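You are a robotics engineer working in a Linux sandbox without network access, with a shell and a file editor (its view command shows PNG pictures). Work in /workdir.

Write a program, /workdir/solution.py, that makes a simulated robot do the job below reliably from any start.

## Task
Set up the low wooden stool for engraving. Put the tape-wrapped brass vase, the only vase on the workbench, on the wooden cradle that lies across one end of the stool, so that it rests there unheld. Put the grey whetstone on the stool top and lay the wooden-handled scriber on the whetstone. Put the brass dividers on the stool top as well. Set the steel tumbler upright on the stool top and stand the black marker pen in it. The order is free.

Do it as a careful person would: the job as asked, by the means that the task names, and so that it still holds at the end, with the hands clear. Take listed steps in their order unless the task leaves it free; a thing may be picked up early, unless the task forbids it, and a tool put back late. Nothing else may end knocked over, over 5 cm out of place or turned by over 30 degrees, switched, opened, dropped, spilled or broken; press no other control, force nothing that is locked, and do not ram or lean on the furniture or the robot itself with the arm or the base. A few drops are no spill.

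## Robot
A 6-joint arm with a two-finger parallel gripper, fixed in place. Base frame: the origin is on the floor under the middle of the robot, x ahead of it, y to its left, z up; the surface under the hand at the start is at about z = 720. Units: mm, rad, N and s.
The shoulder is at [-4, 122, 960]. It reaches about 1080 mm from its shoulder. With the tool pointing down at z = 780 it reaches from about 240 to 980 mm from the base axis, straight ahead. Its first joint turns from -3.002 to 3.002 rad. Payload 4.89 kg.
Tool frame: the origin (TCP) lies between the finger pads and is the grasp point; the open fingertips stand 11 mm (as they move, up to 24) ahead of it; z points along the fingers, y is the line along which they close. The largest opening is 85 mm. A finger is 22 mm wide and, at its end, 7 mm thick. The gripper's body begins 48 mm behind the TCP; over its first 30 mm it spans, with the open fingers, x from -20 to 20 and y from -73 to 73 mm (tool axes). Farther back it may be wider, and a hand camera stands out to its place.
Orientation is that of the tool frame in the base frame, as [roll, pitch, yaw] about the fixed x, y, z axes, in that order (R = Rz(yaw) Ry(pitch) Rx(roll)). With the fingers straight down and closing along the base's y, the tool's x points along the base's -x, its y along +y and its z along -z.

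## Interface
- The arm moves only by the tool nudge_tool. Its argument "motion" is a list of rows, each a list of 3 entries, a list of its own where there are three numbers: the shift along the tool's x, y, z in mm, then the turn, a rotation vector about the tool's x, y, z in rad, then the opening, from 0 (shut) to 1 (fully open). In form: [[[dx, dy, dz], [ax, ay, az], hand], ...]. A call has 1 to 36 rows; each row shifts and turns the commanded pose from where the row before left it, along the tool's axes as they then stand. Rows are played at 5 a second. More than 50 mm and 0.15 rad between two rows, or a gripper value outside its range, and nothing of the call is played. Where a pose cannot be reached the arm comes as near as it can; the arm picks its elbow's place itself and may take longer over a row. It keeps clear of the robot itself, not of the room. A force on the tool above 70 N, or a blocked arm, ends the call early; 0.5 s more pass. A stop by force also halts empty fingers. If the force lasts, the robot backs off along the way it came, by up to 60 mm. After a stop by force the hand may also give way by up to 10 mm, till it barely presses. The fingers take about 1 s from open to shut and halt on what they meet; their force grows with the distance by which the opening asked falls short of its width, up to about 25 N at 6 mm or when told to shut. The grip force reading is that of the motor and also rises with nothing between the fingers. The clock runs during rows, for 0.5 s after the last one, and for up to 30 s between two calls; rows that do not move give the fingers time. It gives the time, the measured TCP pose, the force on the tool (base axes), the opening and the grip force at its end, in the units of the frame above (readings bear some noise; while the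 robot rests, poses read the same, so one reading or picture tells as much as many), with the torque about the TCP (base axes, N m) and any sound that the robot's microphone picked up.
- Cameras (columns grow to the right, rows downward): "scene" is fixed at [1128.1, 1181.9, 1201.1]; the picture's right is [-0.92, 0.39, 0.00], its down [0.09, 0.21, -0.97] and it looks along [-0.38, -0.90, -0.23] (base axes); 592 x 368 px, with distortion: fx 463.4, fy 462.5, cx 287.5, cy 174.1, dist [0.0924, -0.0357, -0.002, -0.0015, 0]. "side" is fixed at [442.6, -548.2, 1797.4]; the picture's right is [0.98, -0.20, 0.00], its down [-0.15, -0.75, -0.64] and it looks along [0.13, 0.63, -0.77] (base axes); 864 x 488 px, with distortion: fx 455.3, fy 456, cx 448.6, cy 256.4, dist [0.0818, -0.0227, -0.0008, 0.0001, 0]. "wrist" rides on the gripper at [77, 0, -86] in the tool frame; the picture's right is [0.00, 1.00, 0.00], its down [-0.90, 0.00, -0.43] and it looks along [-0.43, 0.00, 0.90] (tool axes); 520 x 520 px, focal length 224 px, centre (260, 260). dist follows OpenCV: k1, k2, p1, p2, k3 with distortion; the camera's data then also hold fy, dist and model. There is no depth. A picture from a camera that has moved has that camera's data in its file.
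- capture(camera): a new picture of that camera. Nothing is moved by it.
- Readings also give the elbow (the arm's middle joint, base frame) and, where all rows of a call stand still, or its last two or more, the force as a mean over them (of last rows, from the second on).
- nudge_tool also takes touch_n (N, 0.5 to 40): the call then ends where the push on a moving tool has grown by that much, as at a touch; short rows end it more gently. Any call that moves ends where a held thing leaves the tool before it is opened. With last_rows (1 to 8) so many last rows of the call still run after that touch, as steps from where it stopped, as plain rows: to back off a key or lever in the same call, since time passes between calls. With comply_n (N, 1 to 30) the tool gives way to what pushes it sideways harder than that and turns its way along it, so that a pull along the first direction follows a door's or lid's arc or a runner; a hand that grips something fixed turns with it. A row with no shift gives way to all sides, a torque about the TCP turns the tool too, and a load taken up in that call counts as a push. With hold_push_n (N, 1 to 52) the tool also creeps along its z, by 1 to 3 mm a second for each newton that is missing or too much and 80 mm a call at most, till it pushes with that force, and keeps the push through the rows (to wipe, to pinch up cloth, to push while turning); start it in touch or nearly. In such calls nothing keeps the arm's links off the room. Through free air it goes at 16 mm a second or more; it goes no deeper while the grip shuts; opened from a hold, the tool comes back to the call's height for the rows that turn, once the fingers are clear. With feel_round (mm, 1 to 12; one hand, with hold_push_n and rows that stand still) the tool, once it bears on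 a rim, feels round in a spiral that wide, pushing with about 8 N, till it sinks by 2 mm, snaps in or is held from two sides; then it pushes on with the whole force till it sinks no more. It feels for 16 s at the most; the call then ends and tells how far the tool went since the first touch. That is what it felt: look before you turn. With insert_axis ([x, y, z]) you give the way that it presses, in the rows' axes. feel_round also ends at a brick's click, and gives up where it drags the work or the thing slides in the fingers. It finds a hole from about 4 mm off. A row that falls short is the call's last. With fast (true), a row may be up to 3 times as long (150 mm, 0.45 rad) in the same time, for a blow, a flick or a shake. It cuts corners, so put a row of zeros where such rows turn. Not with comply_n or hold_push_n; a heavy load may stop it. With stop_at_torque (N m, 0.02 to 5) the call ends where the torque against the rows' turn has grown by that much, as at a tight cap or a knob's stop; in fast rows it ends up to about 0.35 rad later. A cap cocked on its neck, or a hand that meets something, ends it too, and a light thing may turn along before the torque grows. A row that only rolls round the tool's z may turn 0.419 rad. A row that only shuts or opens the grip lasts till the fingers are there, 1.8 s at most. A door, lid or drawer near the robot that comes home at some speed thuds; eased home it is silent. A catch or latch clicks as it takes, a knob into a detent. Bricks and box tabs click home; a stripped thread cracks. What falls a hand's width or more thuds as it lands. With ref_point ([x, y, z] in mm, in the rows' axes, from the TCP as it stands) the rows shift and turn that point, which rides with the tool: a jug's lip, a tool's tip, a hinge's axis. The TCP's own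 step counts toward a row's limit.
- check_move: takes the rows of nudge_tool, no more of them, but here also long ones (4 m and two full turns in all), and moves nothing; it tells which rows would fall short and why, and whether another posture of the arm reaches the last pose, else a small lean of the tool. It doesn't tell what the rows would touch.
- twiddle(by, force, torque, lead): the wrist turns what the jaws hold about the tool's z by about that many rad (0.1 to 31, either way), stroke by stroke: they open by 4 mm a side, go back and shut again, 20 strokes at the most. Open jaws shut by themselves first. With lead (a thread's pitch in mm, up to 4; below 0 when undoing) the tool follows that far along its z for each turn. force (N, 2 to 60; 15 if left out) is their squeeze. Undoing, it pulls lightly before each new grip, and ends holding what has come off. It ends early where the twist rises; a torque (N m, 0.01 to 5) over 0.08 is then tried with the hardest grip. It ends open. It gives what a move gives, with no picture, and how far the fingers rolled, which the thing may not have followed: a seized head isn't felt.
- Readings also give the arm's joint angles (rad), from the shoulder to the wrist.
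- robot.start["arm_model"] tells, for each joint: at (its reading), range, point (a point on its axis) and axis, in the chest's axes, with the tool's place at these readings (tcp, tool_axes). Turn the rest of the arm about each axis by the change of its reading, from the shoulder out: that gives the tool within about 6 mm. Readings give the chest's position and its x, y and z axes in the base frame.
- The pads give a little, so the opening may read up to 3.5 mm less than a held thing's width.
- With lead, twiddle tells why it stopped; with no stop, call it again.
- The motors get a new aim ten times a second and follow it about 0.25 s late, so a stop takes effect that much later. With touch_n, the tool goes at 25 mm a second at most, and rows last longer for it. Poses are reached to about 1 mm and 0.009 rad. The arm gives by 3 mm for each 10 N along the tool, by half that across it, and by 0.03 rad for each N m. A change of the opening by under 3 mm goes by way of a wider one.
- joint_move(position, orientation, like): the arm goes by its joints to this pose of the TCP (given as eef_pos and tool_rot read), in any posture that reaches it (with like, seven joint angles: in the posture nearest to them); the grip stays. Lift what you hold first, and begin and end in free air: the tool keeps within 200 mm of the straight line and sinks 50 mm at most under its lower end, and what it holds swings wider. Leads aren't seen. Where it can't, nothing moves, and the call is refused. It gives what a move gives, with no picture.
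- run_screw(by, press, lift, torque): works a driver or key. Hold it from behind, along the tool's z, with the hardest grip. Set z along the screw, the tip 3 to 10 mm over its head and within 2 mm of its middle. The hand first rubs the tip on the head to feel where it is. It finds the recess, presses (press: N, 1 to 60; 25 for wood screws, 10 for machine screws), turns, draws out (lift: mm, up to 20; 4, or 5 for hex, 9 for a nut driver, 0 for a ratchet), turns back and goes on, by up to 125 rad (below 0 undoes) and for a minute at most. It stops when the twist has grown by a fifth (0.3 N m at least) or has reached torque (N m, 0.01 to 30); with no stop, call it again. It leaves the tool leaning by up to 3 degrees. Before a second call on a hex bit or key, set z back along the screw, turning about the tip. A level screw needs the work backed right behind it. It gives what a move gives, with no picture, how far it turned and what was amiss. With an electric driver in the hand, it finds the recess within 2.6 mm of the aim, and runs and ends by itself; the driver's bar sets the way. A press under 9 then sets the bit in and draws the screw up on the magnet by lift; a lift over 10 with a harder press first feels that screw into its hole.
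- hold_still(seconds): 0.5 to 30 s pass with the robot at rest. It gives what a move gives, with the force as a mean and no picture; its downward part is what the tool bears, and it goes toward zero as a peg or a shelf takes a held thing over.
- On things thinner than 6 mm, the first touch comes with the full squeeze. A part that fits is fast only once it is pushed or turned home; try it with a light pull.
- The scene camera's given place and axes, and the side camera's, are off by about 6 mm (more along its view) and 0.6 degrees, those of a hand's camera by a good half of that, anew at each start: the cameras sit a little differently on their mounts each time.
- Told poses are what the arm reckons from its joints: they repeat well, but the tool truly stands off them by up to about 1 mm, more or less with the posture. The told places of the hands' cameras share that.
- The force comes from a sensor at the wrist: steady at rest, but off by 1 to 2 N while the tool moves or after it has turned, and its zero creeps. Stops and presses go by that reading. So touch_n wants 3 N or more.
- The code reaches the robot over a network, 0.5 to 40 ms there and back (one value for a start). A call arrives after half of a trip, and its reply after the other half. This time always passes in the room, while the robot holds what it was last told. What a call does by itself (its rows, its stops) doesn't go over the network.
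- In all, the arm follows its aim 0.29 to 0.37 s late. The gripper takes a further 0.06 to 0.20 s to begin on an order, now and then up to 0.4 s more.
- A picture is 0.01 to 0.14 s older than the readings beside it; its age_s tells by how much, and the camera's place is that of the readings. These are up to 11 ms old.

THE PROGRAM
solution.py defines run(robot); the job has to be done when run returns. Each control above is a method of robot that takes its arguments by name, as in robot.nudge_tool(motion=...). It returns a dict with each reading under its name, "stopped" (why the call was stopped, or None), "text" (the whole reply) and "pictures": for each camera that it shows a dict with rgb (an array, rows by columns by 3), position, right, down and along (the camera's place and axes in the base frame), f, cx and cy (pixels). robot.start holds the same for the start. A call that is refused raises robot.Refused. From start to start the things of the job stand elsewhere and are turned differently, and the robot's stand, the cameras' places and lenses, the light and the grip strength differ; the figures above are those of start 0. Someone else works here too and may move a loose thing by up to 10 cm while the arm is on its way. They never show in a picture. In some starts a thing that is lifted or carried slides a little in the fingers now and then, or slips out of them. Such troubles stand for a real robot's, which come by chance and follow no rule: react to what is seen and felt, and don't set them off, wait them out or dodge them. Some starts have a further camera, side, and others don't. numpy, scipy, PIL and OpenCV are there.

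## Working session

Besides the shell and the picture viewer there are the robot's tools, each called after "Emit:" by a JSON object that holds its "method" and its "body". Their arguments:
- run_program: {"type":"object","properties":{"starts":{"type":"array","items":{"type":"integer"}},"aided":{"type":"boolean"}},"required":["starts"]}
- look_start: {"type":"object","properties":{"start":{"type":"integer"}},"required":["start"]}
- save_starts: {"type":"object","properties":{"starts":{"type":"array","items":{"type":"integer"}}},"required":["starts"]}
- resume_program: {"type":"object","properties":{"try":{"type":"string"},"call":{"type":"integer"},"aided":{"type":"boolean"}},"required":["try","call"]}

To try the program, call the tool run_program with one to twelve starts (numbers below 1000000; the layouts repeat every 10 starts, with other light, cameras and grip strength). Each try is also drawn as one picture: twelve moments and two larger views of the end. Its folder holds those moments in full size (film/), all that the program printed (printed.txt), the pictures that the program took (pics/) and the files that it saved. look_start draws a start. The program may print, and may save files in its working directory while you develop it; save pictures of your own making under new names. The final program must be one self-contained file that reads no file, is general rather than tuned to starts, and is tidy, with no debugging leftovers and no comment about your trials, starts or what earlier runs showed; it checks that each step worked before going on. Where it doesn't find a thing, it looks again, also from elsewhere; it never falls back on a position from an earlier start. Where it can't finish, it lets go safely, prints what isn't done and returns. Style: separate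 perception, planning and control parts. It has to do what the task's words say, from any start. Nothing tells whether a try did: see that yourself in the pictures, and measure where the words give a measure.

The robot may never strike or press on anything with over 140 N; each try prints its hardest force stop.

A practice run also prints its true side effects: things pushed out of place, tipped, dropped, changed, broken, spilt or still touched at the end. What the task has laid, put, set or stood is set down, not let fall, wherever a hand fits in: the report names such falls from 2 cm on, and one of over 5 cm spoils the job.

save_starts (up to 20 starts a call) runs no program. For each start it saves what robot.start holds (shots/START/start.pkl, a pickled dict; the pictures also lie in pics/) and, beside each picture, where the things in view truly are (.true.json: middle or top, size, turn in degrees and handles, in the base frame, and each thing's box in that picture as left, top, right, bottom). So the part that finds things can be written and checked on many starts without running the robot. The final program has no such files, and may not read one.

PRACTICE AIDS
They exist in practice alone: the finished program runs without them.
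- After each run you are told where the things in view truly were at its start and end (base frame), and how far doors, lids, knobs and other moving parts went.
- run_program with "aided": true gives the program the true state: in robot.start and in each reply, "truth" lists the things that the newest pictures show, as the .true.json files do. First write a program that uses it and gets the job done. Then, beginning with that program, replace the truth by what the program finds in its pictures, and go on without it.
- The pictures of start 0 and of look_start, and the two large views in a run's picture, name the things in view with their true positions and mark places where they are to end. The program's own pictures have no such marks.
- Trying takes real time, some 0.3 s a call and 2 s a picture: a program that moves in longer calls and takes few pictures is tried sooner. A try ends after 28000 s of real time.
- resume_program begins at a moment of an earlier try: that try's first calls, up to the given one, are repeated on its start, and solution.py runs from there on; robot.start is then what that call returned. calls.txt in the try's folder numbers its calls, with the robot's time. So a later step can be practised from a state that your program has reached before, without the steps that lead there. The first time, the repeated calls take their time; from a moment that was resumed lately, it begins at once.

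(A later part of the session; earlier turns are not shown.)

Emit:
{"method": "run_program", "body": {"starts": [20,25], "aided": true}}

```text
start 20: the program ran to its end; ended at 381 s after 161 calls; force stops 0; side effects: none; picture: runs/018_start20/film.png
truly, at the start (base frame, mm): tape-wrapped brass vase middle [374.0, -169.0, 856.0], turned -136.0 degrees; wooden vase cradle middle [999.0, 158.0, 994.0], turned 90.0 degrees; whetstone middle [404.0, 274.0, 732.0], turned 59.0 degrees; stool top top [760.0, 146.0, 975.0], turned 90.0 degrees; engraving scriber middle [853.0, 212.0, 980.0], turned -170.0 degrees; brass dividers middle [401.0, 105.0, 724.0], turned -16.0 degrees; steel tumbler middle [772.0, 630.0, 781.0], turned -57.0 degrees; marker pen middle [419.0, 423.0, 728.0], turned -180.0 degrees
truly, at the end (base frame, mm): tape-wrapped brass vase middle [981.0, 154.0, 1149.0], turned 104.0 degrees; wooden vase cradle middle [999.0, 158.0, 994.0], turned 90.0 degrees; whetstone middle [690.0, 198.0, 987.0], turned 90.0 degrees; stool top top [760.0, 146.0, 975.0], turned 90.0 degrees; engraving scriber middle [688.0, 198.0, 1005.0], turned -180.0 degrees; brass dividers middle [744.0, 75.0, 979.0], turned 0.0 degrees; steel tumbler middle [812.0, 160.0, 1036.0], turned -78.0 degrees; marker pen middle [824.0, 160.0, 1025.0], turned -32.0 degrees; marker cap middle [836.0, 160.0, 1063.0], turned -32.0 degrees; dividers leg middle [709.0, 71.0, 979.0], turned to 0.0 degrees (shut 0.0, open 70.0); low work stool middle [830.0, 146.0, 853.0], turned 90.0 degrees; grey cord middle [940.0, 59.0, 993.0]; sliding cradle bar middle [1027.0, 156.0, 994.0], slid to 0.0 (shut 0.0, open 35.0); fluted vase crown middle [778.0,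 -151.0, 758.0], turned 100.0 degrees
truly, parts that move: dividers leg turns from 0 (shut) to 70 (open) degrees: 0 at the start, 0 to 0 on the way, 0 at the end; sliding cradle bar slides from 0 (shut) to 35 (open) mm: -0 at the start, -0 to -0 on the way, 0 at the end; tiny key turns from -40 (shut) to 40 (open) degrees: -0 at the start, -0 to -0 on the way, -0 at the end; cycle key turns from -40 (shut) to 40 (open) degrees: 0 at the start, 0 to 0 on the way, 0 at the end
The stool is set up.

start 25: the program ran to its end; ended at 412 s after 173 calls; force stops 0; side effects: none; picture: runs/018_start25/film.png
truly, at the start (base frame, mm): tape-wrapped brass vase middle [270.0, 268.0, 856.0], turned 148.0 degrees; wooden vase cradle middle [949.0, 207.0, 994.0], turned 90.0 degrees; whetstone middle [384.0, 594.0, 732.0], turned -95.0 degrees; stool top top [710.0, 196.0, 975.0], turned 90.0 degrees; engraving scriber middle [803.0, 262.0, 980.0], turned -170.0 degrees; brass dividers middle [394.0, 281.0, 724.0], turned 87.0 degrees; steel tumbler middle [596.0, 648.0, 781.0], turned 0.0 degrees; marker pen middle [369.0, 473.0, 728.0], turned 180.0 degrees
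truly, at the end (base frame, mm): tape-wrapped brass vase middle [928.0, 203.0, 1149.0], turned 58.0 degrees; wooden vase cradle middle [949.0, 207.0, 994.0], turned 90.0 degrees; whetstone middle [640.0, 247.0, 987.0], turned -90.0 degrees; stool top top [710.0, 196.0, 975.0], turned 90.0 degrees; engraving scriber middle [638.0, 248.0, 1005.0], turned 179.0 degrees; brass dividers middle [696.0, 124.0, 979.0], turned 0.0 degrees; steel tumbler middle [763.0, 208.0, 1036.0], turned -23.0 degrees; marker pen middle [776.0, 207.0, 1025.0], turned -30.0 degrees; marker cap middle [786.0, 203.0, 1063.0], turned -30.0 degrees; dividers leg middle [661.0, 120.0, 979.0], turned to 0.0 degrees (shut 0.0, open 70.0); grey cord middle [890.0, 108.0, 993.0]; low work stool middle [780.0, 196.0, 853.0], turned 90.0 degrees; sliding cradle bar middle [978.0, 205.0, 994.0], slid to 0.0 (shut 0.0, open 35.0); foot end cradle nut middle [997.0, 113.0, 994.0], turned to 0.0 degrees (shut 0.0, open 10080.0); neck end cradle nut middle [998.0, 296.0, 994.0], turned to 0.0 degrees (shut 0.0, open 10080.0)
truly, parts that move: dividers leg turns from 0 (shut) to 70 (open) degrees: 0 at the start, 0 to 0 on the way, 0 at the end; foot end cradle nut turns from 0 (shut) to 10080 (open) degrees: 0 at the start, 0 to 0 on the way, 0 at the end; sliding cradle bar slides from 0 (shut) to 35 (open) mm: -0 at the start, -0 to -0 on the way, 0 at the end; neck end cradle nut turns from 0 (shut) to 10080 (open) degrees: 0 at the start, 0 to 0 on the way, 0 at the end
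dividers: it slipped out of the fingers
The stool is set up.
```

```bash
cd /workdir; cut -c1-170 runs/018_start25/out.txt
```

```text
    find stool pic10 n11 r1050 score 0.49 [775.5 197.  975. ] up 1.0 err [-0.5  1.   0. ] tilt None 2s
    find cradle pic10 n11 r230 score 0.52 [ 927.6  202.9 1015.5] up 1.0 err [-0.4 -2.1  2.5] tilt 0 4s
    find vase pic10 n11 r1050 score 0.46 [270.  266.4 861. ] up 1.0 err [ 0.  -1.6  5. ] tilt 0 17s
    find tumbler pic10 n11 r1050 score 0.58 [595.6 647.9 783.5] up 1.0 err [-0.4 -0.1  2.5] tilt 0 12s
    find whetstone pic10 n11 r1050 score 0.62 [383.8 593.9 732.5] up 1.0 err [-0.2 -0.1  0.5] tilt 0 5s
    find scriber pic10 n11 r1050 score 0.55 [804.7 261.1 981. ] up 1.0 err [ 1.7 -0.9  1. ] tilt 2 8s
    find dividers pic10 n11 r1050 score 0.46 [393.4 281.6 726.5] up 1.0 err [-0.6  0.6  2.5] tilt 0 13s
    find pen pic10 n11 r1050 score 0.57 [368.8 467.9 730. ] up 1.0 err [-0.2 -5.1  2. ] tilt 89 8s
== vase try 1 t27 real 112
    go 0 [ 829.9  204.7 1199.9] z [ 0.6  0.  -0.8]  t61 26s
    find cradle pic12 n2 r210 score 0.57 [ 929.2  202.5 1013. ] up 1.0 err [ 1.2 -2.5  0. ] tilt 0 2s
    go 1 [ 238.2  210.6 1090.9] z [ 0.2  0.3 -0.9]  t76 6s
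    find vase pic14 n2 r231 score 0.43 [270.9 267.8 856. ] up 1.0 err [ 0.9 -0.2  0. ] tilt 0 2s
    go 0 [317.2 213.  812. ] z [-0.6  0.8  0. ]  t87 11s
    track vase pic15 n1 near 0.40 far 0.40 [266.3 274.  856. ] up 1.0 err [-3.7  6.   0. ] tilt 0
    grasp cost 0 open 66 z [-0.6  0.8  0. ] q [-0.3  0.7  2.1  1.3  1.  -0. ] 13s
    feel False off [ 0.7 -1.  -0.3] F [-1.1, -0.1, -0.7] w 66.3
    grip 0 -> 32.4 at [256.  285.4 793.2]
    go 0 [ 947.4  218.4 1145.8] z [ 0.8  0.6 -0. ] flip t105 22s
    feel False off [ 0.2 -0.2  0.1] F [0.2, 0.5, -5.5] w 26.5
    feel True off [-0.7 -0.2 17.3] F [-0.3, -0.1, -3.5] w 26.5
    grip 66 -> 66.3 at [ 946.   217.2 1091.8]
    go 0 [ 815.6  162.1 1354. ] z [ 0.5  0.2 -0.8]  t124 10s
    find vase pic17 n2 r231 score 0.50 [ 928.5  203.8 1149. ] up 1.0 err [0.5 0.8 0. ] tilt 0 2s
== whetstone try 1 t126 real 251
    find whetstone pic19 n2 r168 score 0.62 [383.8 593.7 732.5] up 1.0 err [-0.2 -0.3  0.5] tilt 0 0s
    track whetstone pic20 n1 near 0.62 far 0.62 [383.5 594.3 732.5] up 1.0 err [-0.5  0.3  0.5] tilt 0
    grasp cost 0.0 open 82 z [-0. -0. -1.] q [0.9 0.7 1.6 2.3 1.6 0.9] 8s
    feel False off [ 0.4 -0.5  0.3] F [-1.2, 1.0, 0.5] w 82.3
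    grip 0 -> 51.9 at [384.2 593.3 746. ]
    go 0 [ 641.3  247.7 1045.7] z [-0. -0. -1.]  t155 13s
    in hand off [-0.1  0.   0.2] tilt 0 w 51.9
    track scriber pic21 n1 near 0.16 far 0.16 None
    feel False off [-0.   0.1  0. ] F [-0.6, -0.7, -3.2] w 51.9
    feel True off [-0.2 -0.  11.8] F [0.1, -0.2, -2.6] w 51.9
    grip 67 -> 67.5 at [ 640.7  246.7 1000.8]
    find whetstone pic23 n2 r168 score 0.80 [640.7 246.4 987.5] up 1.0 err [ 0.7 -0.6  0.5] tilt 0 1s
== scriber try 1 t170 real 320
    find scriber pic25 n2 r168 score 0.62 [805.5 262.4 981. ] up 1.0 err [2.5 0.4 1. ] tilt 2 1s
    track scriber pic26 n1 near 0.61 far 0.61 [806.  262.1 981. ] up 1.0 err [3.  0.1 1. ] tilt 2
    grasp cost 0.0 open 38 z [-0. -0. -1.] q [ 0.2  0.8  0.7  1.4  1.6 -0. ] 6s
    feel True off [ 0.7  0.3 11.5] F [0.4, -0.4, 0.6] w 37.4
    grip 0 -> 12.5 at [820.  265.4 999.4]
    go 0 [ 655.6  246.1 1069.2] z [ 0. -0. -1.]  t195 4s
    in hand off [ 1.9 -0.3  9.8] tilt 14 w 12.5
    track whetstone pic27 n1 near 0.49 far 0.49 [641.5 246.8 987.5] up 1.0 err [ 1.5 -0.2  0.5] tilt 0
    feel False off [ 0.3 -0.5  0.4] F [-0.6, -1.3, -0.1] w 12.5
    feel True off [ 0.6  0.5 15. ] F [0.6, 0.2, 0.8] w 12.5
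    grip 27 -> 26.9 at [ 656.1  247.1 1027.4]
    find scriber pic29 n2 r168 score 0.56 [ 641.1  247.9 1006. ] up 1.0 err [ 3.1 -0.1  1. ] tilt 2 0s
== dividers try 1 t210 real 377
    find dividers pic31 n2 r168 score 0.54 [394.2 283.2 726.5] up 1.0 err [0.2 2.2 2.5] tilt 0 0s
    track dividers pic32 n1 near 0.52 far 0.52 [394.6 281.7 724. ] up 1.0 err [0.6 0.7 0. ] tilt 0
    grasp cost 0.0 open 50 z [ 0.  0. -1.] q [ 0.3  0.2  2.4  2.6  1.6 -1.2] 9s
    feel True off [-0.3 -0.2  7.5] F [-0.2, 0.7, 1.5] w 49.9
    grip 0 -> 18.3 at [392.7 260.9 745.3]
    play raised it slipped out of the fingers [ 441.   251.1 1070.3] w 0.0
    go raised it slipped out of the fingers [ 441.   251.1 1070.3] w 0.0
>>> dividers: it slipped out of the fingers
    feel False off [-0.7  0.4  0.3] F [0.2, -0.4, 0.0] w 40.2
== dividers try 2 t242 real 416
      !! truth moved dividers [394. 281. 724.] [412. 276. 724.] tilt 0
    find dividers pic34 n2 r325 score 0.55 [412.6 278.1 724. ] up 1.0 err [0.6 2.1 0. ] tilt 0 1s
    find dividers pic36 n2 r168 score 0.48 [412.7 276.6 724. ] up 1.0 err [0.7 0.6 0. ] tilt 0 1s
    go 0 [412.  254.5 805.2] z [-0. -0. -1.]  t262 11s
    track dividers pic37 n1 near 0.53 far 0.53 [412.7 279.2 724. ] up 1.0 err [0.7 3.2 0. ] tilt 0
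    grasp cost 0.0 open 50 z [-0. -0. -1.] q [ 0.3  0.2  2.3  2.5  1.6 -1.2] 14s
    feel True off [ 0.3  0.2 10.3] F [0.5, 0.6, 0.5] w 49.5
    grip 0 -> 18.3 at [412.5 255.  745.3]
    go 0 [ 673.9  125.1 1045. ] z [ 0.  0. -1.]  t282 12s
    in hand off [ 0.5  0.6 -0.3] tilt 0 w 18.3
    track whetstone pic38 n1 near 0.58 far 0.58 [640.7 246.2 987.5] up 1.0 err [ 0.7 -0.8  0.5] tilt 0
    track scriber pic38 n1 near 0.42 far 0.42 [ 642.1  247.6 1006. ] up 1.0 err [ 4.1 -0.4  1. ] tilt 2
    feel False off [-0.6 -0.   0.3] F [-0.2, 0.2, -2.2] w 18.3
    feel True off [ 0.5 -0.3 11.7] F [-0.6, -0.5, 0.9] w 18.3
    grip 33 -> 33.1 at [ 674.4  124.4 1000. ]
    find dividers pic40 n2 r168 score 0.64 [697.4 124.3 979. ] up 1.0 err [1.4 0.3 0. ] tilt 0 1s
== tumbler try 1 t296 real 493
    find tumbler pic42 n2 r168 score 0.61 [596.2 648.1 781. ] up 1.0 err [0.2 0.1 0. ] tilt 0 1s
    go 0 [523.9 605.3 787.3] z [ 0.8  0.5 -0.3] flip t318 14s
    track tumbler pic43 n1 near 0.62 far 0.62 [596.8 648.1 781. ] up 1.0 err [0.8 0.1 0. ] tilt 0
    grasp cost 0 open 85.0 z [ 0.8  0.5 -0.3] q [ 0.8  0.8  1.6  0.6 -1.9  0.1] 17s
    feel False off [ 1.5 -1.   0.3] F [0.7, -0.5, -0.4] w 85.0
    grip 0 -> 67.5 at [599.3 648.1 762.1]
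    go 0 [ 767.6  211.  1072.9] z [ 1.   0.2 -0.3] flip t333 10s
    in hand off [-0.3  1.1 -0.2] tilt 0 w 67.5
    track whetstone pic44 n1 near 0.00 far 0.00 None
    track scriber pic44 n1 near 0.00 far 0.00 None
    track dividers pic44 n1 near 0.00 far 0.04 None
    feel False off [ 0.4 -0.4  0.4] F [0.2, 0.1, -1.2] w 67.5
    feel True off [ 0.5 -0.2 11.6] F [-0.1, 0.0, -0.2] w 67.5
    grip 85.0 -> 85.0 at [ 766.9  209.7 1016.7]
    go 0 [ 785.8  214.2 1185.2] z [ 0.1  0.  -1. ]  t352 10s
    find tumbler pic46 n2 r168 score 0.42 [ 763.5  209.5 1036. ] up 1.0 err [-0.5  0.5  0. ] tilt 0 2s
== pen try 1 t357 real 568
    find pen pic48 n2 r168 score 0.62 [368. 469. 730.] up 1.0 err [-1. -4.  2.] tilt 89 0s
    track pen pic49 n1 near 0.65 far 0.65 [370.1 470.  727.5] up 1.0 err [ 1.1 -3.  -0.5] tilt 89
    grasp cost 2.8000000000000003 open 42 z [ 0.   0.6 -0.8] q [0.4 0.4 2.4 3.2 1.  2.1] 7s
    feel True off [-0.1 -0.2  9.1] F [0.0, 1.0, 1.0] w 42.1
    grip 0 -> 17.6 at [366.8 416.7 747.2]
    go 0 [ 757.8  208.7 1226.9] z [ 0.7 -0.  -0.7]  t392 16s
    in hand off [-0.5 -1.5  4.5] tilt 9 w 17.6
    track whetstone pic50 n1 near 0.00 far 0.13 None
    track scriber pic50 n1 near 0.00 far 0.00 None
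    track dividers pic50 n1 near 0.00 far 0.19 None
    track tumbler pic50 n1 near 0.39 far 0.39 [ 763.5  209.5 1038.5] up 1.0 err [-0.5  0.5  2.5] tilt 0
    feel False off [-2.   0.4 -0.3] F [0.3, 0.1, 0.1] w 17.6
    feel True off [0.1 0.7 9.5] F [-0.3, 0.3, -0.1] w 17.6
    grip 32 -> 31.6 at [ 758.   210.  1089.9]
    track vase pic52 n2 near 0.40 far 0.40 [ 928.   203.8 1151.5] up 1.0 err [-0.   0.8  2.5] tilt 0
    track whetstone pic52 n2 near 0.70 far 0.70 [641.1 246.4 987.5] up 1.0 err [ 1.1 -0.6  0.5] tilt 0
    track scriber pic52 n2 near 0.53 far 0.53 [ 640.5  248.1 1006. ] up 1.0 err [2.5 0.1 1. ] tilt 2
    track dividers pic52 n2 near 0.55 far 0.55 [697.4 124.9 979. ] up 1.0 err [1.4 0.9 0. ] tilt 0
    track tumbler pic52 n2 near 0.41 far 0.41 [ 763.1  207.7 1038.5] up 1.0 err [ 0.1 -0.3  2.5] tilt 0
>>> The stool is set up.
end real 638 t 412.4 {'stool': array([775.5, 197. , 975. ]), 'cradle': array([ 929.2,  202.5, 1013. ]), 'vase': array([ 928.5,  203.8, 1149. ]), 'tumbler': array([ 763.5,
```

View /workdir/runs/018_start25/film.png

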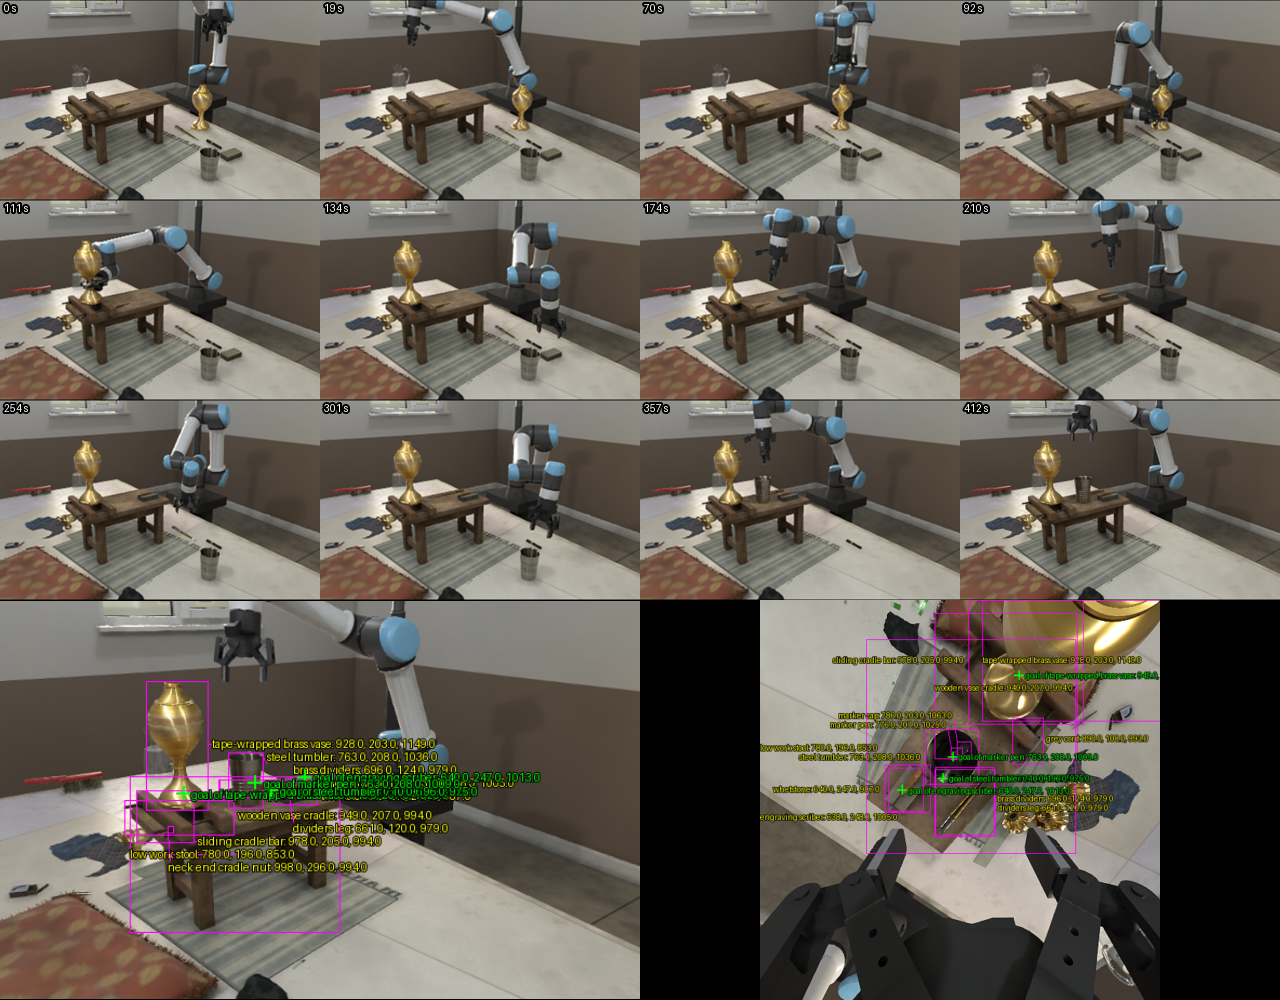

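Emit:
{"method": "run_program", "body": {"starts": [21,22,23,24,26,27,28,29], "aided": true}}

```text
start 21: the program ran to its end; ended at 368 s after 155 calls; force stops 0; side effects: none; picture: runs/019_start21/film.png
truly, at the start (base frame, mm): tape-wrapped brass vase middle [417.0, 120.0, 856.0], turned -22.0 degrees; wooden vase cradle middle [949.0, 207.0, 994.0], turned 90.0 degrees; whetstone middle [402.0, 364.0, 732.0], turned -94.0 degrees; stool top top [710.0, 196.0, 975.0], turned 90.0 degrees; engraving scriber middle [803.0, 262.0, 980.0], turned -170.0 degrees; brass dividers middle [276.0, 237.0, 724.0], turned 3.0 degrees; steel tumbler middle [543.0, 864.0, 781.0], turned -93.0 degrees; marker pen middle [369.0, 473.0, 728.0], turned -180.0 degrees
truly, at the end (base frame, mm): tape-wrapped brass vase middle [929.0, 204.0, 1149.0], turned -91.0 degrees; wooden vase cradle middle [949.0, 207.0, 994.0], turned 90.0 degrees; whetstone middle [642.0, 244.0, 987.0], turned -90.0 degrees; stool top top [710.0, 196.0, 975.0], turned 90.0 degrees; engraving scriber middle [640.0, 243.0, 1005.0], turned 180.0 degrees; brass dividers middle [696.0, 122.0, 979.0], turned 0.0 degrees; steel tumbler middle [763.0, 208.0, 1036.0], turned -133.0 degrees; marker pen middle [778.0, 206.0, 1026.0], turned -24.0 degrees; marker cap middle [786.0, 203.0, 1064.0], turned -24.0 degrees; dividers leg middle [661.0, 118.0, 979.0], turned to 0.0 degrees (shut 0.0, open 70.0); grey cord middle [890.0, 108.0, 993.0]; low work stool middle [780.0, 196.0, 853.0], turned 90.0 degrees; sliding cradle bar middle [978.0, 205.0, 994.0], slid to 0.0 (shut 0.0, open 35.0)
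truly, parts that move: sliding cradle bar slides from 0 (shut) to 35 (open) mm: -0 at the start, -0 to -0 on the way, 0 at the end; dividers leg turns from 0 (shut) to 70 (open) degrees: 0 at the start, 0 to 0 on the way, 0 at the end; kitchen scale tare button slides from 0 (shut) to 2 (open) mm: -0 at the start, -0 to -0 on the way, -0 at the end
The stool is set up.

start 22: the program ran to its end; ended at 412 s after 175 calls; force stops 0; side effects: none; picture: runs/019_start22/film.png
truly, at the start (base frame, mm): tape-wrapped brass vase middle [377.0, 13.0, 856.0], turned 61.0 degrees; wooden vase cradle middle [807.0, 606.0, 994.0], turned 135.0 degrees; whetstone middle [110.0, 445.0, 732.0], turned 95.0 degrees; stool top top [646.0, 428.0, 975.0], turned 135.0 degrees; engraving scriber middle [666.0, 541.0, 980.0], turned -125.0 degrees; brass dividers middle [413.0, 232.0, 726.0], turned 100.0 degrees; steel tumbler middle [80.0, 709.0, 781.0], turned 118.0 degrees; marker pen middle [209.0, 383.0, 728.0], turned -135.0 degrees
truly, at the end (base frame, mm): tape-wrapped brass vase middle [789.0, 591.0, 1149.0], turned -84.0 degrees; wooden vase cradle middle [807.0, 606.0, 994.0], turned 135.0 degrees; whetstone middle [560.0, 417.0, 987.0], turned 135.0 degrees; stool top top [646.0, 428.0, 975.0], turned 135.0 degrees; engraving scriber middle [559.0, 416.0, 1005.0], turned -134.0 degrees; brass dividers middle [684.0, 367.0, 979.0], turned 45.0 degrees; steel tumbler middle [672.0, 478.0, 1036.0], turned 65.0 degrees; marker pen middle [680.0, 484.0, 1025.0], turned 16.0 degrees; marker cap middle [691.0, 490.0, 1062.0], turned 16.0 degrees; dividers leg middle [663.0, 340.0, 979.0], turned to 0.0 degrees (shut 0.0, open 70.0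); grey cord middle [836.0, 494.0, 993.0]; low work stool middle [696.0, 478.0, 853.0], turned 135.0 degrees; sliding cradle bar middle [829.0, 624.0, 994.0], slid to 0.0 (shut 0.0, open 35.0); foot end cradle nut middle [908.0, 573.0, 994.0], turned to -0.0 degrees (shut 0.0, open 10080.0); neck end cradle nut middle [779.0, 702.0, 994.0], turned to 0.0 degrees (shut 0.0, open 10080.0); fluted vase crown middle [869.0, 231.0, 758.0], turned 145.0 degrees
truly, parts that move: dividers leg turns from 0 (shut) to 70 (open) degrees: 0 at the start, 0 to 0.1 on the way, 0 at the end; sliding cradle bar slides from 0 (shut) to 35 (open) mm: -0 at the start, -0 to -0 on the way, 0 at the end; neck end cradle nut turns from 0 (shut) to 10080 (open) degrees: 0 at the start, 0 to 0 on the way, 0 at the end; foot end cradle nut turns from 0 (shut) to 10080 (open) degrees: 0 at the start, 0 to 0 on the way, -0 at the end; kitchen scale tare button slides from 0 (shut) to 2 (open) mm: -0 at the start, -0 to -0 on the way, -0 at the end
dividers: the fingers did not close on it properly
The stool is set up.

start 23: the program ran to its end; ended at 410 s after 173 calls; force stops 0; side effects: none; picture: runs/019_start23/film.png
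truly, at the start (base frame, mm): tape-wrapped brass vase middle [346.0, -24.0, 856.0], turned -97.0 degrees; wooden vase cradle middle [949.0, 208.0, 994.0], turned 90.0 degrees; whetstone middle [264.0, 512.0, 732.0], turned -140.0 degrees; stool top top [710.0, 196.0, 975.0], turned 90.0 degrees; engraving scriber middle [803.0, 262.0, 980.0], turned -170.0 degrees; brass dividers middle [237.0, 221.0, 724.0], turned -78.0 degrees; steel tumbler middle [664.0, 624.0, 781.0], turned -161.0 degrees; marker pen middle [369.0, 473.0, 728.0], turned -180.0 degrees
truly, at the end (base frame, mm): tape-wrapped brass vase middle [925.0, 201.0, 1149.0], turned 158.0 degrees; wooden vase cradle middle [949.0, 208.0, 994.0], turned 90.0 degrees; whetstone middle [638.0, 248.0, 987.0], turned 90.0 degrees; stool top top [710.0, 196.0, 975.0], turned 90.0 degrees; engraving scriber middle [637.0, 249.0, 1005.0], turned -180.0 degrees; brass dividers middle [692.0, 127.0, 979.0], turned 0.0 degrees; steel tumbler middle [763.0, 212.0, 1036.0], turned 180.0 degrees; marker pen middle [776.0, 214.0, 1025.0], turned -155.0 degrees; marker cap middle [786.0, 215.0, 1063.0], turned -155.0 degrees; dividers leg middle [658.0, 123.0, 979.0], turned to 0.0 degrees (shut 0.0, open 70.0); grey cord middle [890.0, 109.0, 993.0]; low work stool middle [780.0, 196.0, 853.0], turned 90.0 degrees; sliding cradle bar middle [978.0, 206.0, 994.0], slid to 0.0 (shut 0.0, open 35.0); foot end cradle nut middle [997.0, 113.0, 994.0], turned to 0.0 degrees (shut 0.0, open 10080.0); neck end cradle nut middle [997.0, 296.0, 994.0], turned to 0.0 degrees (shut 0.0, open 10080.0)
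truly, parts that move: foot end cradle nut turns from 0 (shut) to 10080 (open) degrees: 0 at the start, 0 to 0 on the way, 0 at the end; sliding cradle bar slides from 0 (shut) to 35 (open) mm: -0 at the start, -0 to -0 on the way, 0 at the end; neck end cradle nut turns from 0 (shut) to 10080 (open) degrees: 0 at the start, 0 to 0 on the way, 0 at the end; dividers leg turns from 0 (shut) to 70 (open) degrees: 0 at the start, 0 to 0 on the way, 0 at the end; cycle key turns from -40 (shut) to 40 (open) degrees: 0 at the start, 0 to 0 on the way, 0 at the end
pen: it slipped out of the fingers
The stool is set up.

start 24: the program ran to its end; ended at 371 s after 154 calls; force stops 0; side effects: none; picture: runs/019_start24/film.png
truly, at the start (base frame, mm): tape-wrapped brass vase middle [459.0, -156.0, 856.0], turned 114.0 degrees; wooden vase cradle middle [999.0, 208.0, 994.0], turned 90.0 degrees; whetstone middle [340.0, 458.0, 732.0], turned 103.0 degrees; stool top top [760.0, 196.0, 975.0], turned 90.0 degrees; engraving scriber middle [853.0, 262.0, 980.0], turned -170.0 degrees; brass dividers middle [366.0, 127.0, 724.0], turned -18.0 degrees; steel tumbler middle [705.0, 586.0, 781.0], turned -157.0 degrees; marker pen middle [419.0, 473.0, 728.0], turned -180.0 degrees
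truly, at the end (base frame, mm): tape-wrapped brass vase middle [981.0, 203.0, 1149.0], turned -6.0 degrees; wooden vase cradle middle [999.0, 208.0, 994.0], turned 90.0 degrees; whetstone middle [691.0, 247.0, 987.0], turned 90.0 degrees; stool top top [760.0, 196.0, 975.0], turned 90.0 degrees; engraving scriber middle [690.0, 246.0, 1005.0], turned -180.0 degrees; brass dividers middle [746.0, 124.0, 979.0], turned 0.0 degrees; steel tumbler middle [815.0, 211.0, 1036.0], turned -155.0 degrees; marker pen middle [826.0, 210.0, 1025.0], turned -20.0 degrees; marker cap middle [839.0, 212.0, 1062.0], turned -20.0 degrees; dividers leg middle [712.0, 120.0, 979.0], turned to 0.0 degrees (shut 0.0, open 70.0); low work stool middle [830.0, 196.0, 853.0], turned 90.0 degrees; grey cord middle [940.0, 109.0, 993.0]; sliding cradle bar middle [1027.0, 206.0, 994.0], slid to 0.0 (shut 0.0, open 35.0)
truly, parts that move: dividers leg turns from 0 (shut) to 70 (open) degrees: 0 at the start, 0 to 0 on the way, 0 at the end; sliding cradle bar slides from 0 (shut) to 35 (open) mm: -0 at the start, -0 to -0 on the way, 0 at the end
The stool is set up.

start 26: the program ran to its end; ended at 420 s after 178 calls; force stops 0; side effects: none; picture: runs/019_start26/film.png
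truly, at the start (base frame, mm): tape-wrapped brass vase middle [438.0, -137.0, 856.0], turned 174.0 degrees; wooden vase cradle middle [999.0, -142.0, 994.0], turned 90.0 degrees; whetstone middle [442.0, -5.0, 732.0], turned -41.0 degrees; stool top top [760.0, -154.0, 975.0], turned 90.0 degrees; engraving scriber middle [853.0, -88.0, 980.0], turned -170.0 degrees; brass dividers middle [416.0, -349.0, 724.0], turned -76.0 degrees; steel tumbler middle [674.0, 450.0, 781.0], turned 94.0 degrees; marker pen middle [419.0, 123.0, 728.0], turned -180.0 degrees
truly, at the end (base frame, mm): tape-wrapped brass vase middle [974.0, -143.0, 1149.0], turned 62.0 degrees; wooden vase cradle middle [999.0, -142.0, 994.0], turned 90.0 degrees; whetstone middle [689.0, -101.0, 987.0], turned -90.0 degrees; stool top top [760.0, -154.0, 975.0], turned 90.0 degrees; engraving scriber middle [688.0, -101.0, 1005.0], turned 180.0 degrees; brass dividers middle [743.0, -222.0, 979.0], turned 0.0 degrees; steel tumbler middle [812.0, -138.0, 1036.0], turned 57.0 degrees; marker pen middle [820.0, -146.0, 1025.0], turned -47.0 degrees; marker cap middle [830.0, -152.0, 1063.0], turned -47.0 degrees; dividers leg middle [709.0, -227.0, 979.0], turned to 0.0 degrees (shut 0.0, open 70.0); low work stool middle [831.0, -154.0, 853.0], turned 90.0 degrees; grey cord middle [941.0, -241.0, 993.0]; sliding cradle bar middle [1028.0, -144.0, 994.0], slid to 0.0 (shut 0.0, open 35.0); foot end cradle nut middle [1048.0, -237.0, 994.0], turned to -0.0 degrees (shut 0.0, open 10080.0); neck end cradle nut middle [1048.0, -54.0, 994.0], turned to 0.0 degrees (shut 0.0, open 10080.0); fluted vase crown middle [779.0, -451.0, 758.0], turned 100.0 degrees
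truly, parts that move: dividers leg turns from 0 (shut) to 70 (open) degrees: 0 at the start, 0 to 0 on the way, 0 at the end; sliding cradle bar slides from 0 (shut) to 35 (open) mm: -0 at the start, -0 to -0 on the way, 0 at the end; neck end cradle nut turns from 0 (shut) to 10080 (open) degrees: 0 at the start, 0 to 0 on the way, 0 at the end; foot end cradle nut turns from 0 (shut) to 10080 (open) degrees: 0 at the start, 0 to 0 on the way, -0 at the end; kitchen scale tare button slides from 0 (shut) to 2 (open) mm: -0 at the start, -0 to -0 on the way, -0 at the end
scriber: it slipped out of the fingers
The stool is set up.

start 27: the program ran to its end; ended at 378 s after 155 calls; force stops 0; side effects: none; picture: runs/019_start27/film.png
truly, at the start (base frame, mm): tape-wrapped brass vase middle [316.0, 83.0, 856.0], turned 92.0 degrees; wooden vase cradle middle [949.0, 207.0, 994.0], turned 90.0 degrees; whetstone middle [337.0, 325.0, 732.0], turned 65.0 degrees; stool top top [710.0, 196.0, 975.0], turned 90.0 degrees; engraving scriber middle [803.0, 262.0, 980.0], turned -170.0 degrees; brass dividers middle [289.0, 210.0, 724.0], turned -171.0 degrees; steel tumbler middle [615.0, 662.0, 781.0], turned -149.0 degrees; marker pen middle [369.0, 473.0, 728.0], turned -180.0 degrees
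truly, at the end (base frame, mm): tape-wrapped brass vase middle [929.0, 206.0, 1149.0], turned 2.0 degrees; wooden vase cradle middle [949.0, 207.0, 994.0], turned 90.0 degrees; whetstone middle [642.0, 246.0, 987.0], turned 90.0 degrees; stool top top [710.0, 196.0, 975.0], turned 90.0 degrees; engraving scriber middle [639.0, 246.0, 1005.0], turned 179.0 degrees; brass dividers middle [696.0, 123.0, 979.0], turned 179.0 degrees; steel tumbler middle [763.0, 206.0, 1036.0], turned -171.0 degrees; marker pen middle [776.0, 208.0, 1025.0], turned -23.0 degrees; marker cap middle [787.0, 210.0, 1063.0], turned -23.0 degrees; dividers leg middle [730.0, 126.0, 979.0], turned to 0.0 degrees (shut 0.0, open 70.0); grey cord middle [890.0, 108.0, 993.0]; low work stool middle [781.0, 196.0, 853.0], turned 90.0 degrees; sliding cradle bar middle [978.0, 205.0, 994.0], slid to 0.0 (shut 0.0, open 35.0)
truly, parts that move: dividers leg turns from 0 (shut) to 70 (open) degrees: 0 at the start, 0 to 0 on the way, 0 at the end; sliding cradle bar slides from 0 (shut) to 35 (open) mm: -0 at the start, -0 to -0 on the way, 0 at the end
The stool is set up.

start 28: the program ran to its end; ended at 406 s after 173 calls; force stops 0; side effects: none; picture: runs/019_start28/film.png
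truly, at the start (base frame, mm): tape-wrapped brass vase middle [452.0, 11.0, 856.0], turned 45.0 degrees; wooden vase cradle middle [999.0, 257.0, 994.0], turned 90.0 degrees; whetstone middle [380.0, 261.0, 732.0], turned -166.0 degrees; stool top top [760.0, 246.0, 975.0], turned 90.0 degrees; engraving scriber middle [853.0, 312.0, 980.0], turned -170.0 degrees; brass dividers middle [270.0, 221.0, 724.0], turned 115.0 degrees; steel tumbler middle [455.0, 687.0, 781.0], turned 38.0 degrees; marker pen middle [419.0, 523.0, 728.0], turned -180.0 degrees
truly, at the end (base frame, mm): tape-wrapped brass vase middle [988.0, 253.0, 1149.0], turned -54.0 degrees; wooden vase cradle middle [999.0, 257.0, 994.0], turned 90.0 degrees; whetstone middle [692.0, 293.0, 987.0], turned -90.0 degrees; stool top top [760.0, 246.0, 975.0], turned 90.0 degrees; engraving scriber middle [689.0, 291.0, 1005.0], turned -179.0 degrees; brass dividers middle [748.0, 171.0, 979.0], turned 180.0 degrees; steel tumbler middle [816.0, 257.0, 1036.0], turned -1.0 degrees; marker pen middle [826.0, 255.0, 1025.0], turned -22.0 degrees; marker cap middle [838.0, 253.0, 1062.0], turned -22.0 degrees; dividers leg middle [782.0, 175.0, 979.0], turned to 0.0 degrees (shut 0.0, open 70.0); low work stool middle [830.0, 246.0, 853.0], turned 90.0 degrees; grey cord middle [940.0, 158.0, 993.0]; sliding cradle bar middle [1027.0, 255.0, 994.0], slid to 0.1 (shut 0.0, open 35.0)
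truly, parts that move: dividers leg turns from 0 (shut) to 70 (open) degrees: 0 at the start, 0 to 0 on the way, 0 at the end; sliding cradle bar slides from 0 (shut) to 35 (open) mm: -0 at the start, -0 to 0.1 on the way, 0.1 at the end
vase: no clear way for the arm
vase: no clear way for the arm
vase: no clear way for the arm
vase: no clear way for the arm
vase: no clear way for the arm
Not done: the vase is not on the cradle

start 29: the program ran to its end; ended at 387 s after 158 calls; force stops 0; side effects: none; picture: runs/019_start29/film.png
truly, at the start (base frame, mm): tape-wrapped brass vase middle [344.0, -118.0, 856.0], turned 64.0 degrees; wooden vase cradle middle [949.0, 208.0, 994.0], turned 90.0 degrees; whetstone middle [269.0, 232.0, 732.0], turned 97.0 degrees; stool top top [710.0, 196.0, 975.0], turned 90.0 degrees; engraving scriber middle [803.0, 262.0, 980.0], turned -170.0 degrees; brass dividers middle [233.0, 391.0, 724.0], turned -67.0 degrees; steel tumbler middle [437.0, 792.0, 781.0], turned -123.0 degrees; marker pen middle [369.0, 473.0, 728.0], turned -180.0 degrees
truly, at the end (base frame, mm): tape-wrapped brass vase middle [927.0, 201.0, 1149.0], turned -35.0 degrees; wooden vase cradle middle [949.0, 208.0, 994.0], turned 90.0 degrees; whetstone middle [637.0, 244.0, 987.0], turned 90.0 degrees; stool top top [710.0, 196.0, 975.0], turned 90.0 degrees; engraving scriber middle [638.0, 243.0, 1005.0], turned 180.0 degrees; brass dividers middle [698.0, 120.0, 979.0], turned 179.0 degrees; steel tumbler middle [759.0, 208.0, 1036.0], turned 178.0 degrees; marker pen middle [773.0, 206.0, 1025.0], turned -21.0 degrees; marker cap middle [782.0, 202.0, 1063.0], turned -21.0 degrees; dividers leg middle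 [733.0, 124.0, 979.0], turned to 0.0 degrees (shut 0.0, open 70.0); grey cord middle [890.0, 109.0, 993.0]; low work stool middle [780.0, 196.0, 853.0], turned 90.0 degrees; sliding cradle bar middle [977.0, 206.0, 994.0], slid to 0.0 (shut 0.0, open 35.0); foot end cradle nut middle [997.0, 113.0, 994.0], turned to 0.0 degrees (shut 0.0, open 10080.0); neck end cradle nut middle [997.0, 296.0, 994.0], turned to 0.0 degrees (shut 0.0, open 10080.0)
truly, parts that move: dividers leg turns from 0 (shut) to 70 (open) degrees: 0 at the start, 0 to 0 on the way, 0 at the end; foot end cradle nut turns from 0 (shut) to 10080 (open) degrees: 0 at the start, 0 to 0 on the way, 0 at the end; sliding cradle bar slides from 0 (shut) to 35 (open) mm: -0 at the start, -0 to -0 on the way, 0 at the end; neck end cradle nut turns from 0 (shut) to 10080 (open) degrees: 0 at the start, 0 to 0 on the way, 0 at the end
dividers: it slipped out of the fingers
The stool is set up.
```

```bash
cd /workdir; sed -n 1,45p runs/019_start28/out.txt | cut -c1-170; tail -8 runs/019_start28/out.txt | cut -c1-200; echo; grep -h -B8 -A12 "did not close" runs/019_start22/out.txt | cut -c1-170; grep -H "BAD\|truth moved\|STOP" runs/01[89]*/out.txt | cut -c1-170
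```

```text
    find stool pic10 n11 r1050 score 0.54 [827.  242.8 975. ] up 1.0 err [ 1.  -3.2  0. ] tilt None 4s
    find cradle pic10 n11 r230 score 0.61 [ 978.1  251.8 1013. ] up 1.0 err [ 0.1 -3.2  0. ] tilt 0 8s
    find vase pic10 n11 r1050 score 0.45 [452.6   8.9 856. ] up 1.0 err [ 0.6 -2.1  0. ] tilt 0 45s
    find tumbler pic10 n11 r1050 score 0.52 [455.2 684.5 781. ] up 1.0 err [ 0.2 -2.5  0. ] tilt 0 43s
    find whetstone pic10 n11 r1050 score 0.62 [380.5 259.4 732.5] up 1.0 err [ 0.5 -1.6  0.5] tilt 0 28s
    find scriber pic10 n11 r1050 score 0.39 [855.9 310.9 981. ] up 1.0 err [ 2.9 -1.1  1. ] tilt 2 36s
    find dividers pic10 n11 r1050 score 0.46 [269.  220.2 724. ] up 1.0 err [-1.  -0.8  0. ] tilt 0 69s
    find pen pic10 n11 r1050 score 0.54 [418.8 517.  727.5] up 1.0 err [-0.2 -6.  -0.5] tilt 89 26s
== vase try 1 t28 real 308
    go 0 [ 876.6  249.2 1194.1] z [ 0.6 -0.  -0.8]  t62 26s
    find cradle pic12 n2 r210 score 0.62 [ 979.6  253.  1013. ] up 1.0 err [ 1.6 -2.   0. ] tilt 0 5s
    find vase pic14 n2 r231 score 0.41 [452.2  10.5 856. ] up 1.0 err [ 0.2 -0.5  0. ] tilt 0 2s
    go 0 [498.3 -45.1 812.3] z [-0.6  0.8 -0. ]  t81 10s
    track vase pic15 n1 near 0.39 far 0.38 [451.7  11.  861. ] up 1.0 err [-0.3  0.   5. ] tilt 0
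    grasp cost 0 open 66 z [-0.6  0.8 -0. ] q [-0.6  1.   1.4  0.8  1.3  0. ] 12s
    feel False off [-0.5  0.3  0.1] F [0.4, -0.5, -1.7] w 66.3
    grip 0 -> 32.7 at [436.6  28.9 792.6]
    go 0 [1001.4  264.7 1144.9] z [ 0.9  0.5 -0. ] flip t100 18s
    feel False off [ 0.4 -0.4  0. ] F [0.0, 1.2, -4.4] w 27.6
    feel True off [-0.2 -0.3 18.4] F [-0.3, -0.3, -4.4] w 27.6
    grip 66 -> 66.3 at [1000.3  264.7 1091.9]
    go raised no clear way for the arm [ 917.3  218.2 1111.4] w 66.3
>>> vase: no clear way for the arm
    feel False off [-0.2 -0.1  0.4] F [-0.2, -0.1, -0.5] w 85.2
== vase try 2 t112 real 414
    go 0 [ 885.4  220.2 1198.5] z [ 0.5  0.2 -0.8]  t121 9s
      !! truth moved vase [452.  11. 856.] [ 988.  253. 1149.] tilt 0
    find cradle pic17 n2 r210 score 0.41 [ 976.2  253.9 1015.5] up 1.0 err [-1.8 -1.1  2.5] tilt 0 1s
    go raised no clear way for the arm [ 885.6  287.2 1195.6] w 85.2
>>> vase: no clear way for the arm
    feel False off [-0.1 -0.1  0.4] F [0.4, 0.1, 0.8] w 85.2
== vase try 3 t128 real 434
    find cradle pic19 n2 r210 score 0.42 [ 976.7  253.8 1015.5] up 1.0 err [-1.3 -1.2  2.5] tilt 0 2s
    go raised no clear way for the arm [ 882.3  219.9 1198.7] w 85.2
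>>> vase: no clear way for the arm
    feel False off [-0.2  0.1  1.1] F [-0.3, -0.5, -0.7] w 85.2
== vase try 4 t137 real 447
    find cradle pic21 n2 r210 score 0.41 [ 976.7  253.8 1015.5] up 1.0 err [-1.3 -1.2  2.5] tilt 0 2s
    go raised no clear way for the arm [ 882.3  287.9 1199.5] w 85.2
>>> vase: no clear way for the arm
    feel False off [0. 0. 0.] F [-0.2, 0.1, -0.1] w 85.2
== vase try 5 t145 real 459
    find cradle pic23 n2 r210 score 0.41 [ 978.7  253.8 1013. ] up 1.0 err [ 0.7 -1.2  0. ] tilt 0 2s
    go raised no clear way for the arm [ 882.4  219.8 1199.3] w 85.2
>>> vase: no clear way for the arm
    feel True off [-0.3  0.1  4.4] F [-0.1, -0.6, 1.8] w 17.7
    grip 32 -> 32.4 at [ 809.9  255.1 1088.6]
    track whetstone pic53 n2 near 0.69 far 0.69 [692.9 292.1 987.5] up 1.0 err [ 0.9 -0.9  0.5] tilt 0
    track scriber pic53 n2 near 0.52 far 0.52 [ 691.8  291.3 1006. ] up 1.0 err [2.8 0.3 1. ] tilt 2
    track dividers pic53 n2 near 0.56 far 0.56 [746.8 170.1 979. ] up 1.0 err [-1.2 -0.9  0. ] tilt 0
    track tumbler pic53 n2 near 0.39 far 0.39 [ 817.4  255.2 1036. ] up 1.0 err [ 1.4 -1.8  0. ] tilt 0
>>> Not done: the vase is not on the cradle
end real 845 t 406.1 {'stool': array([827. , 242.8, 975. ]), 'cradle': array([ 978.7,  253.8, 1013. ]), 'vase': array([ 979.6,  253. , 1149. ]), 'tumbler': array([ 816.5,  255.4, 1038.5]), 'whetstone'

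    find scriber pic29 n2 r168 score 0.55 [ 560.2  418.9 1008.5] up 1.0 err [1.2 2.9 3.5] tilt 2 1s
== dividers try 1 t214 real 558
    find dividers pic31 n2 r168 score 0.50 [412.3 234.  726.5] up 1.0 err [-0.7  2.   0.5] tilt 1 1s
    track dividers pic32 n1 near 0.50 far 0.50 [412.3 233.6 726.5] up 1.0 err [-0.7  1.6  0.5] tilt 1
    grasp cost 0.0 open 50 z [-0. -0. -1.] q [ 0.2  0.2  2.4  2.6  1.6 -1.5] 10s
    feel True off [0.2 0.1 7.9] F [0.1, 0.2, 1.0] w 50.4
    grip 0 -> 0.0 at [416.3 212.4 745.1]
    grip 50 -> 50.4 at [416.3 212.4 745.1]
>>> dividers: the fingers did not close on it properly
    feel False off [ 0.1  0.  -0.2] F [0.1, -0.2, -0.1] w 50.4
== dividers try 2 t244 real 595
      !! truth moved dividers [413. 232. 726.] [379. 176. 724.] tilt 0
    find dividers pic34 n2 r168 score 0.61 [378.6 177.1 724. ] up 1.0 err [-0.4  1.1  0. ] tilt 0 1s
    track dividers pic35 n1 near 0.56 far 0.56 [378.  177.3 724. ] up 1.0 err [-1.   1.3  0. ] tilt 0
    grasp cost 0.0 open 50 z [ 0. -0. -1.] q [ 0.1  0.1  2.5  2.6  1.6 -1.8] 9s
    feel True off [ 0.1 -0.  10.4] F [-1.1, 0.9, 1.7] w 50.4
    grip 0 -> 18.4 at [385.7 156.2 745.2]
    go 0 [ 670.6  351.1 1048.3] z [ 0.  0. -1.]  t270 10s
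    in hand off [0.9 2.  0.1] tilt 0 w 18.4
    track whetstone pic36 n1 near 0.56 far 0.56 [561.1 415.9 990. ] up 1.0 err [ 1.1 -1.1  3. ] tilt 0
    track scriber pic36 n1 near 0.47 far 0.47 [ 561.2  417.3 1008.5] up 1.0 err [2.2 1.3 3.5] tilt 2
runs/018_start20/out.txt:    track dividers pic45 n1 near 0.26 far 0.26 [767.8  77.3 981.5] up 1.0 err [23.8  2.3  2.5] tilt 0 BAD
runs/018_start20/out.txt:    track dividers pic46 n1 near 0.26 far 0.26 [769.7  76.7 979. ] up 1.0 err [25.7  1.7  0. ] tilt 0 BAD
runs/018_start25/out.txt:      !! truth moved dividers [394. 281. 724.] [412. 276. 724.] tilt 0
runs/019_start22/out.txt:      !! truth moved dividers [413. 232. 726.] [379. 176. 724.] tilt 0
runs/019_start22/out.txt:    track dividers pic48 n1 near 0.25 far 0.25 [707.1 393.5 981.5] up 1.0 err [23.1 26.5  2.5] tilt 0 BAD
runs/019_start22/out.txt:    track dividers pic49 n1 near 0.25 far 0.25 [710.4 396.8 981.5] up 1.0 err [26.4 29.8  2.5] tilt 0 BAD
runs/019_start23/out.txt:      !! truth moved pen [369. 473. 728.] [379. 448. 728.] tilt 89
runs/019_start26/out.txt:      !! truth moved scriber [853. -88. 980.] [854. -98. 980.] tilt 90
runs/019_start26/out.txt:    track dividers pic50 n1 near 0.31 far 0.31 [ 773.2 -218.9  986.5] up 1.0 err [30.2  3.1  7.5] tilt 0 BAD
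runs/019_start26/out.txt:    track dividers pic51 n1 near 0.31 far 0.31 [ 771.8 -220.3  984. ] up 1.0 err [28.8  1.7  5. ] tilt 0 BAD
runs/019_start28/out.txt:      !! truth moved vase [452.  11. 856.] [ 988.  253. 1149.] tilt 0
runs/019_start29/out.txt:      !! truth moved dividers [233. 391. 724.] [698. 120. 979.] tilt 0
runs/019_start29/out.txt:      !! truth moved tumbler [437. 792. 781.] [480. 854. 781.] tilt 0
```

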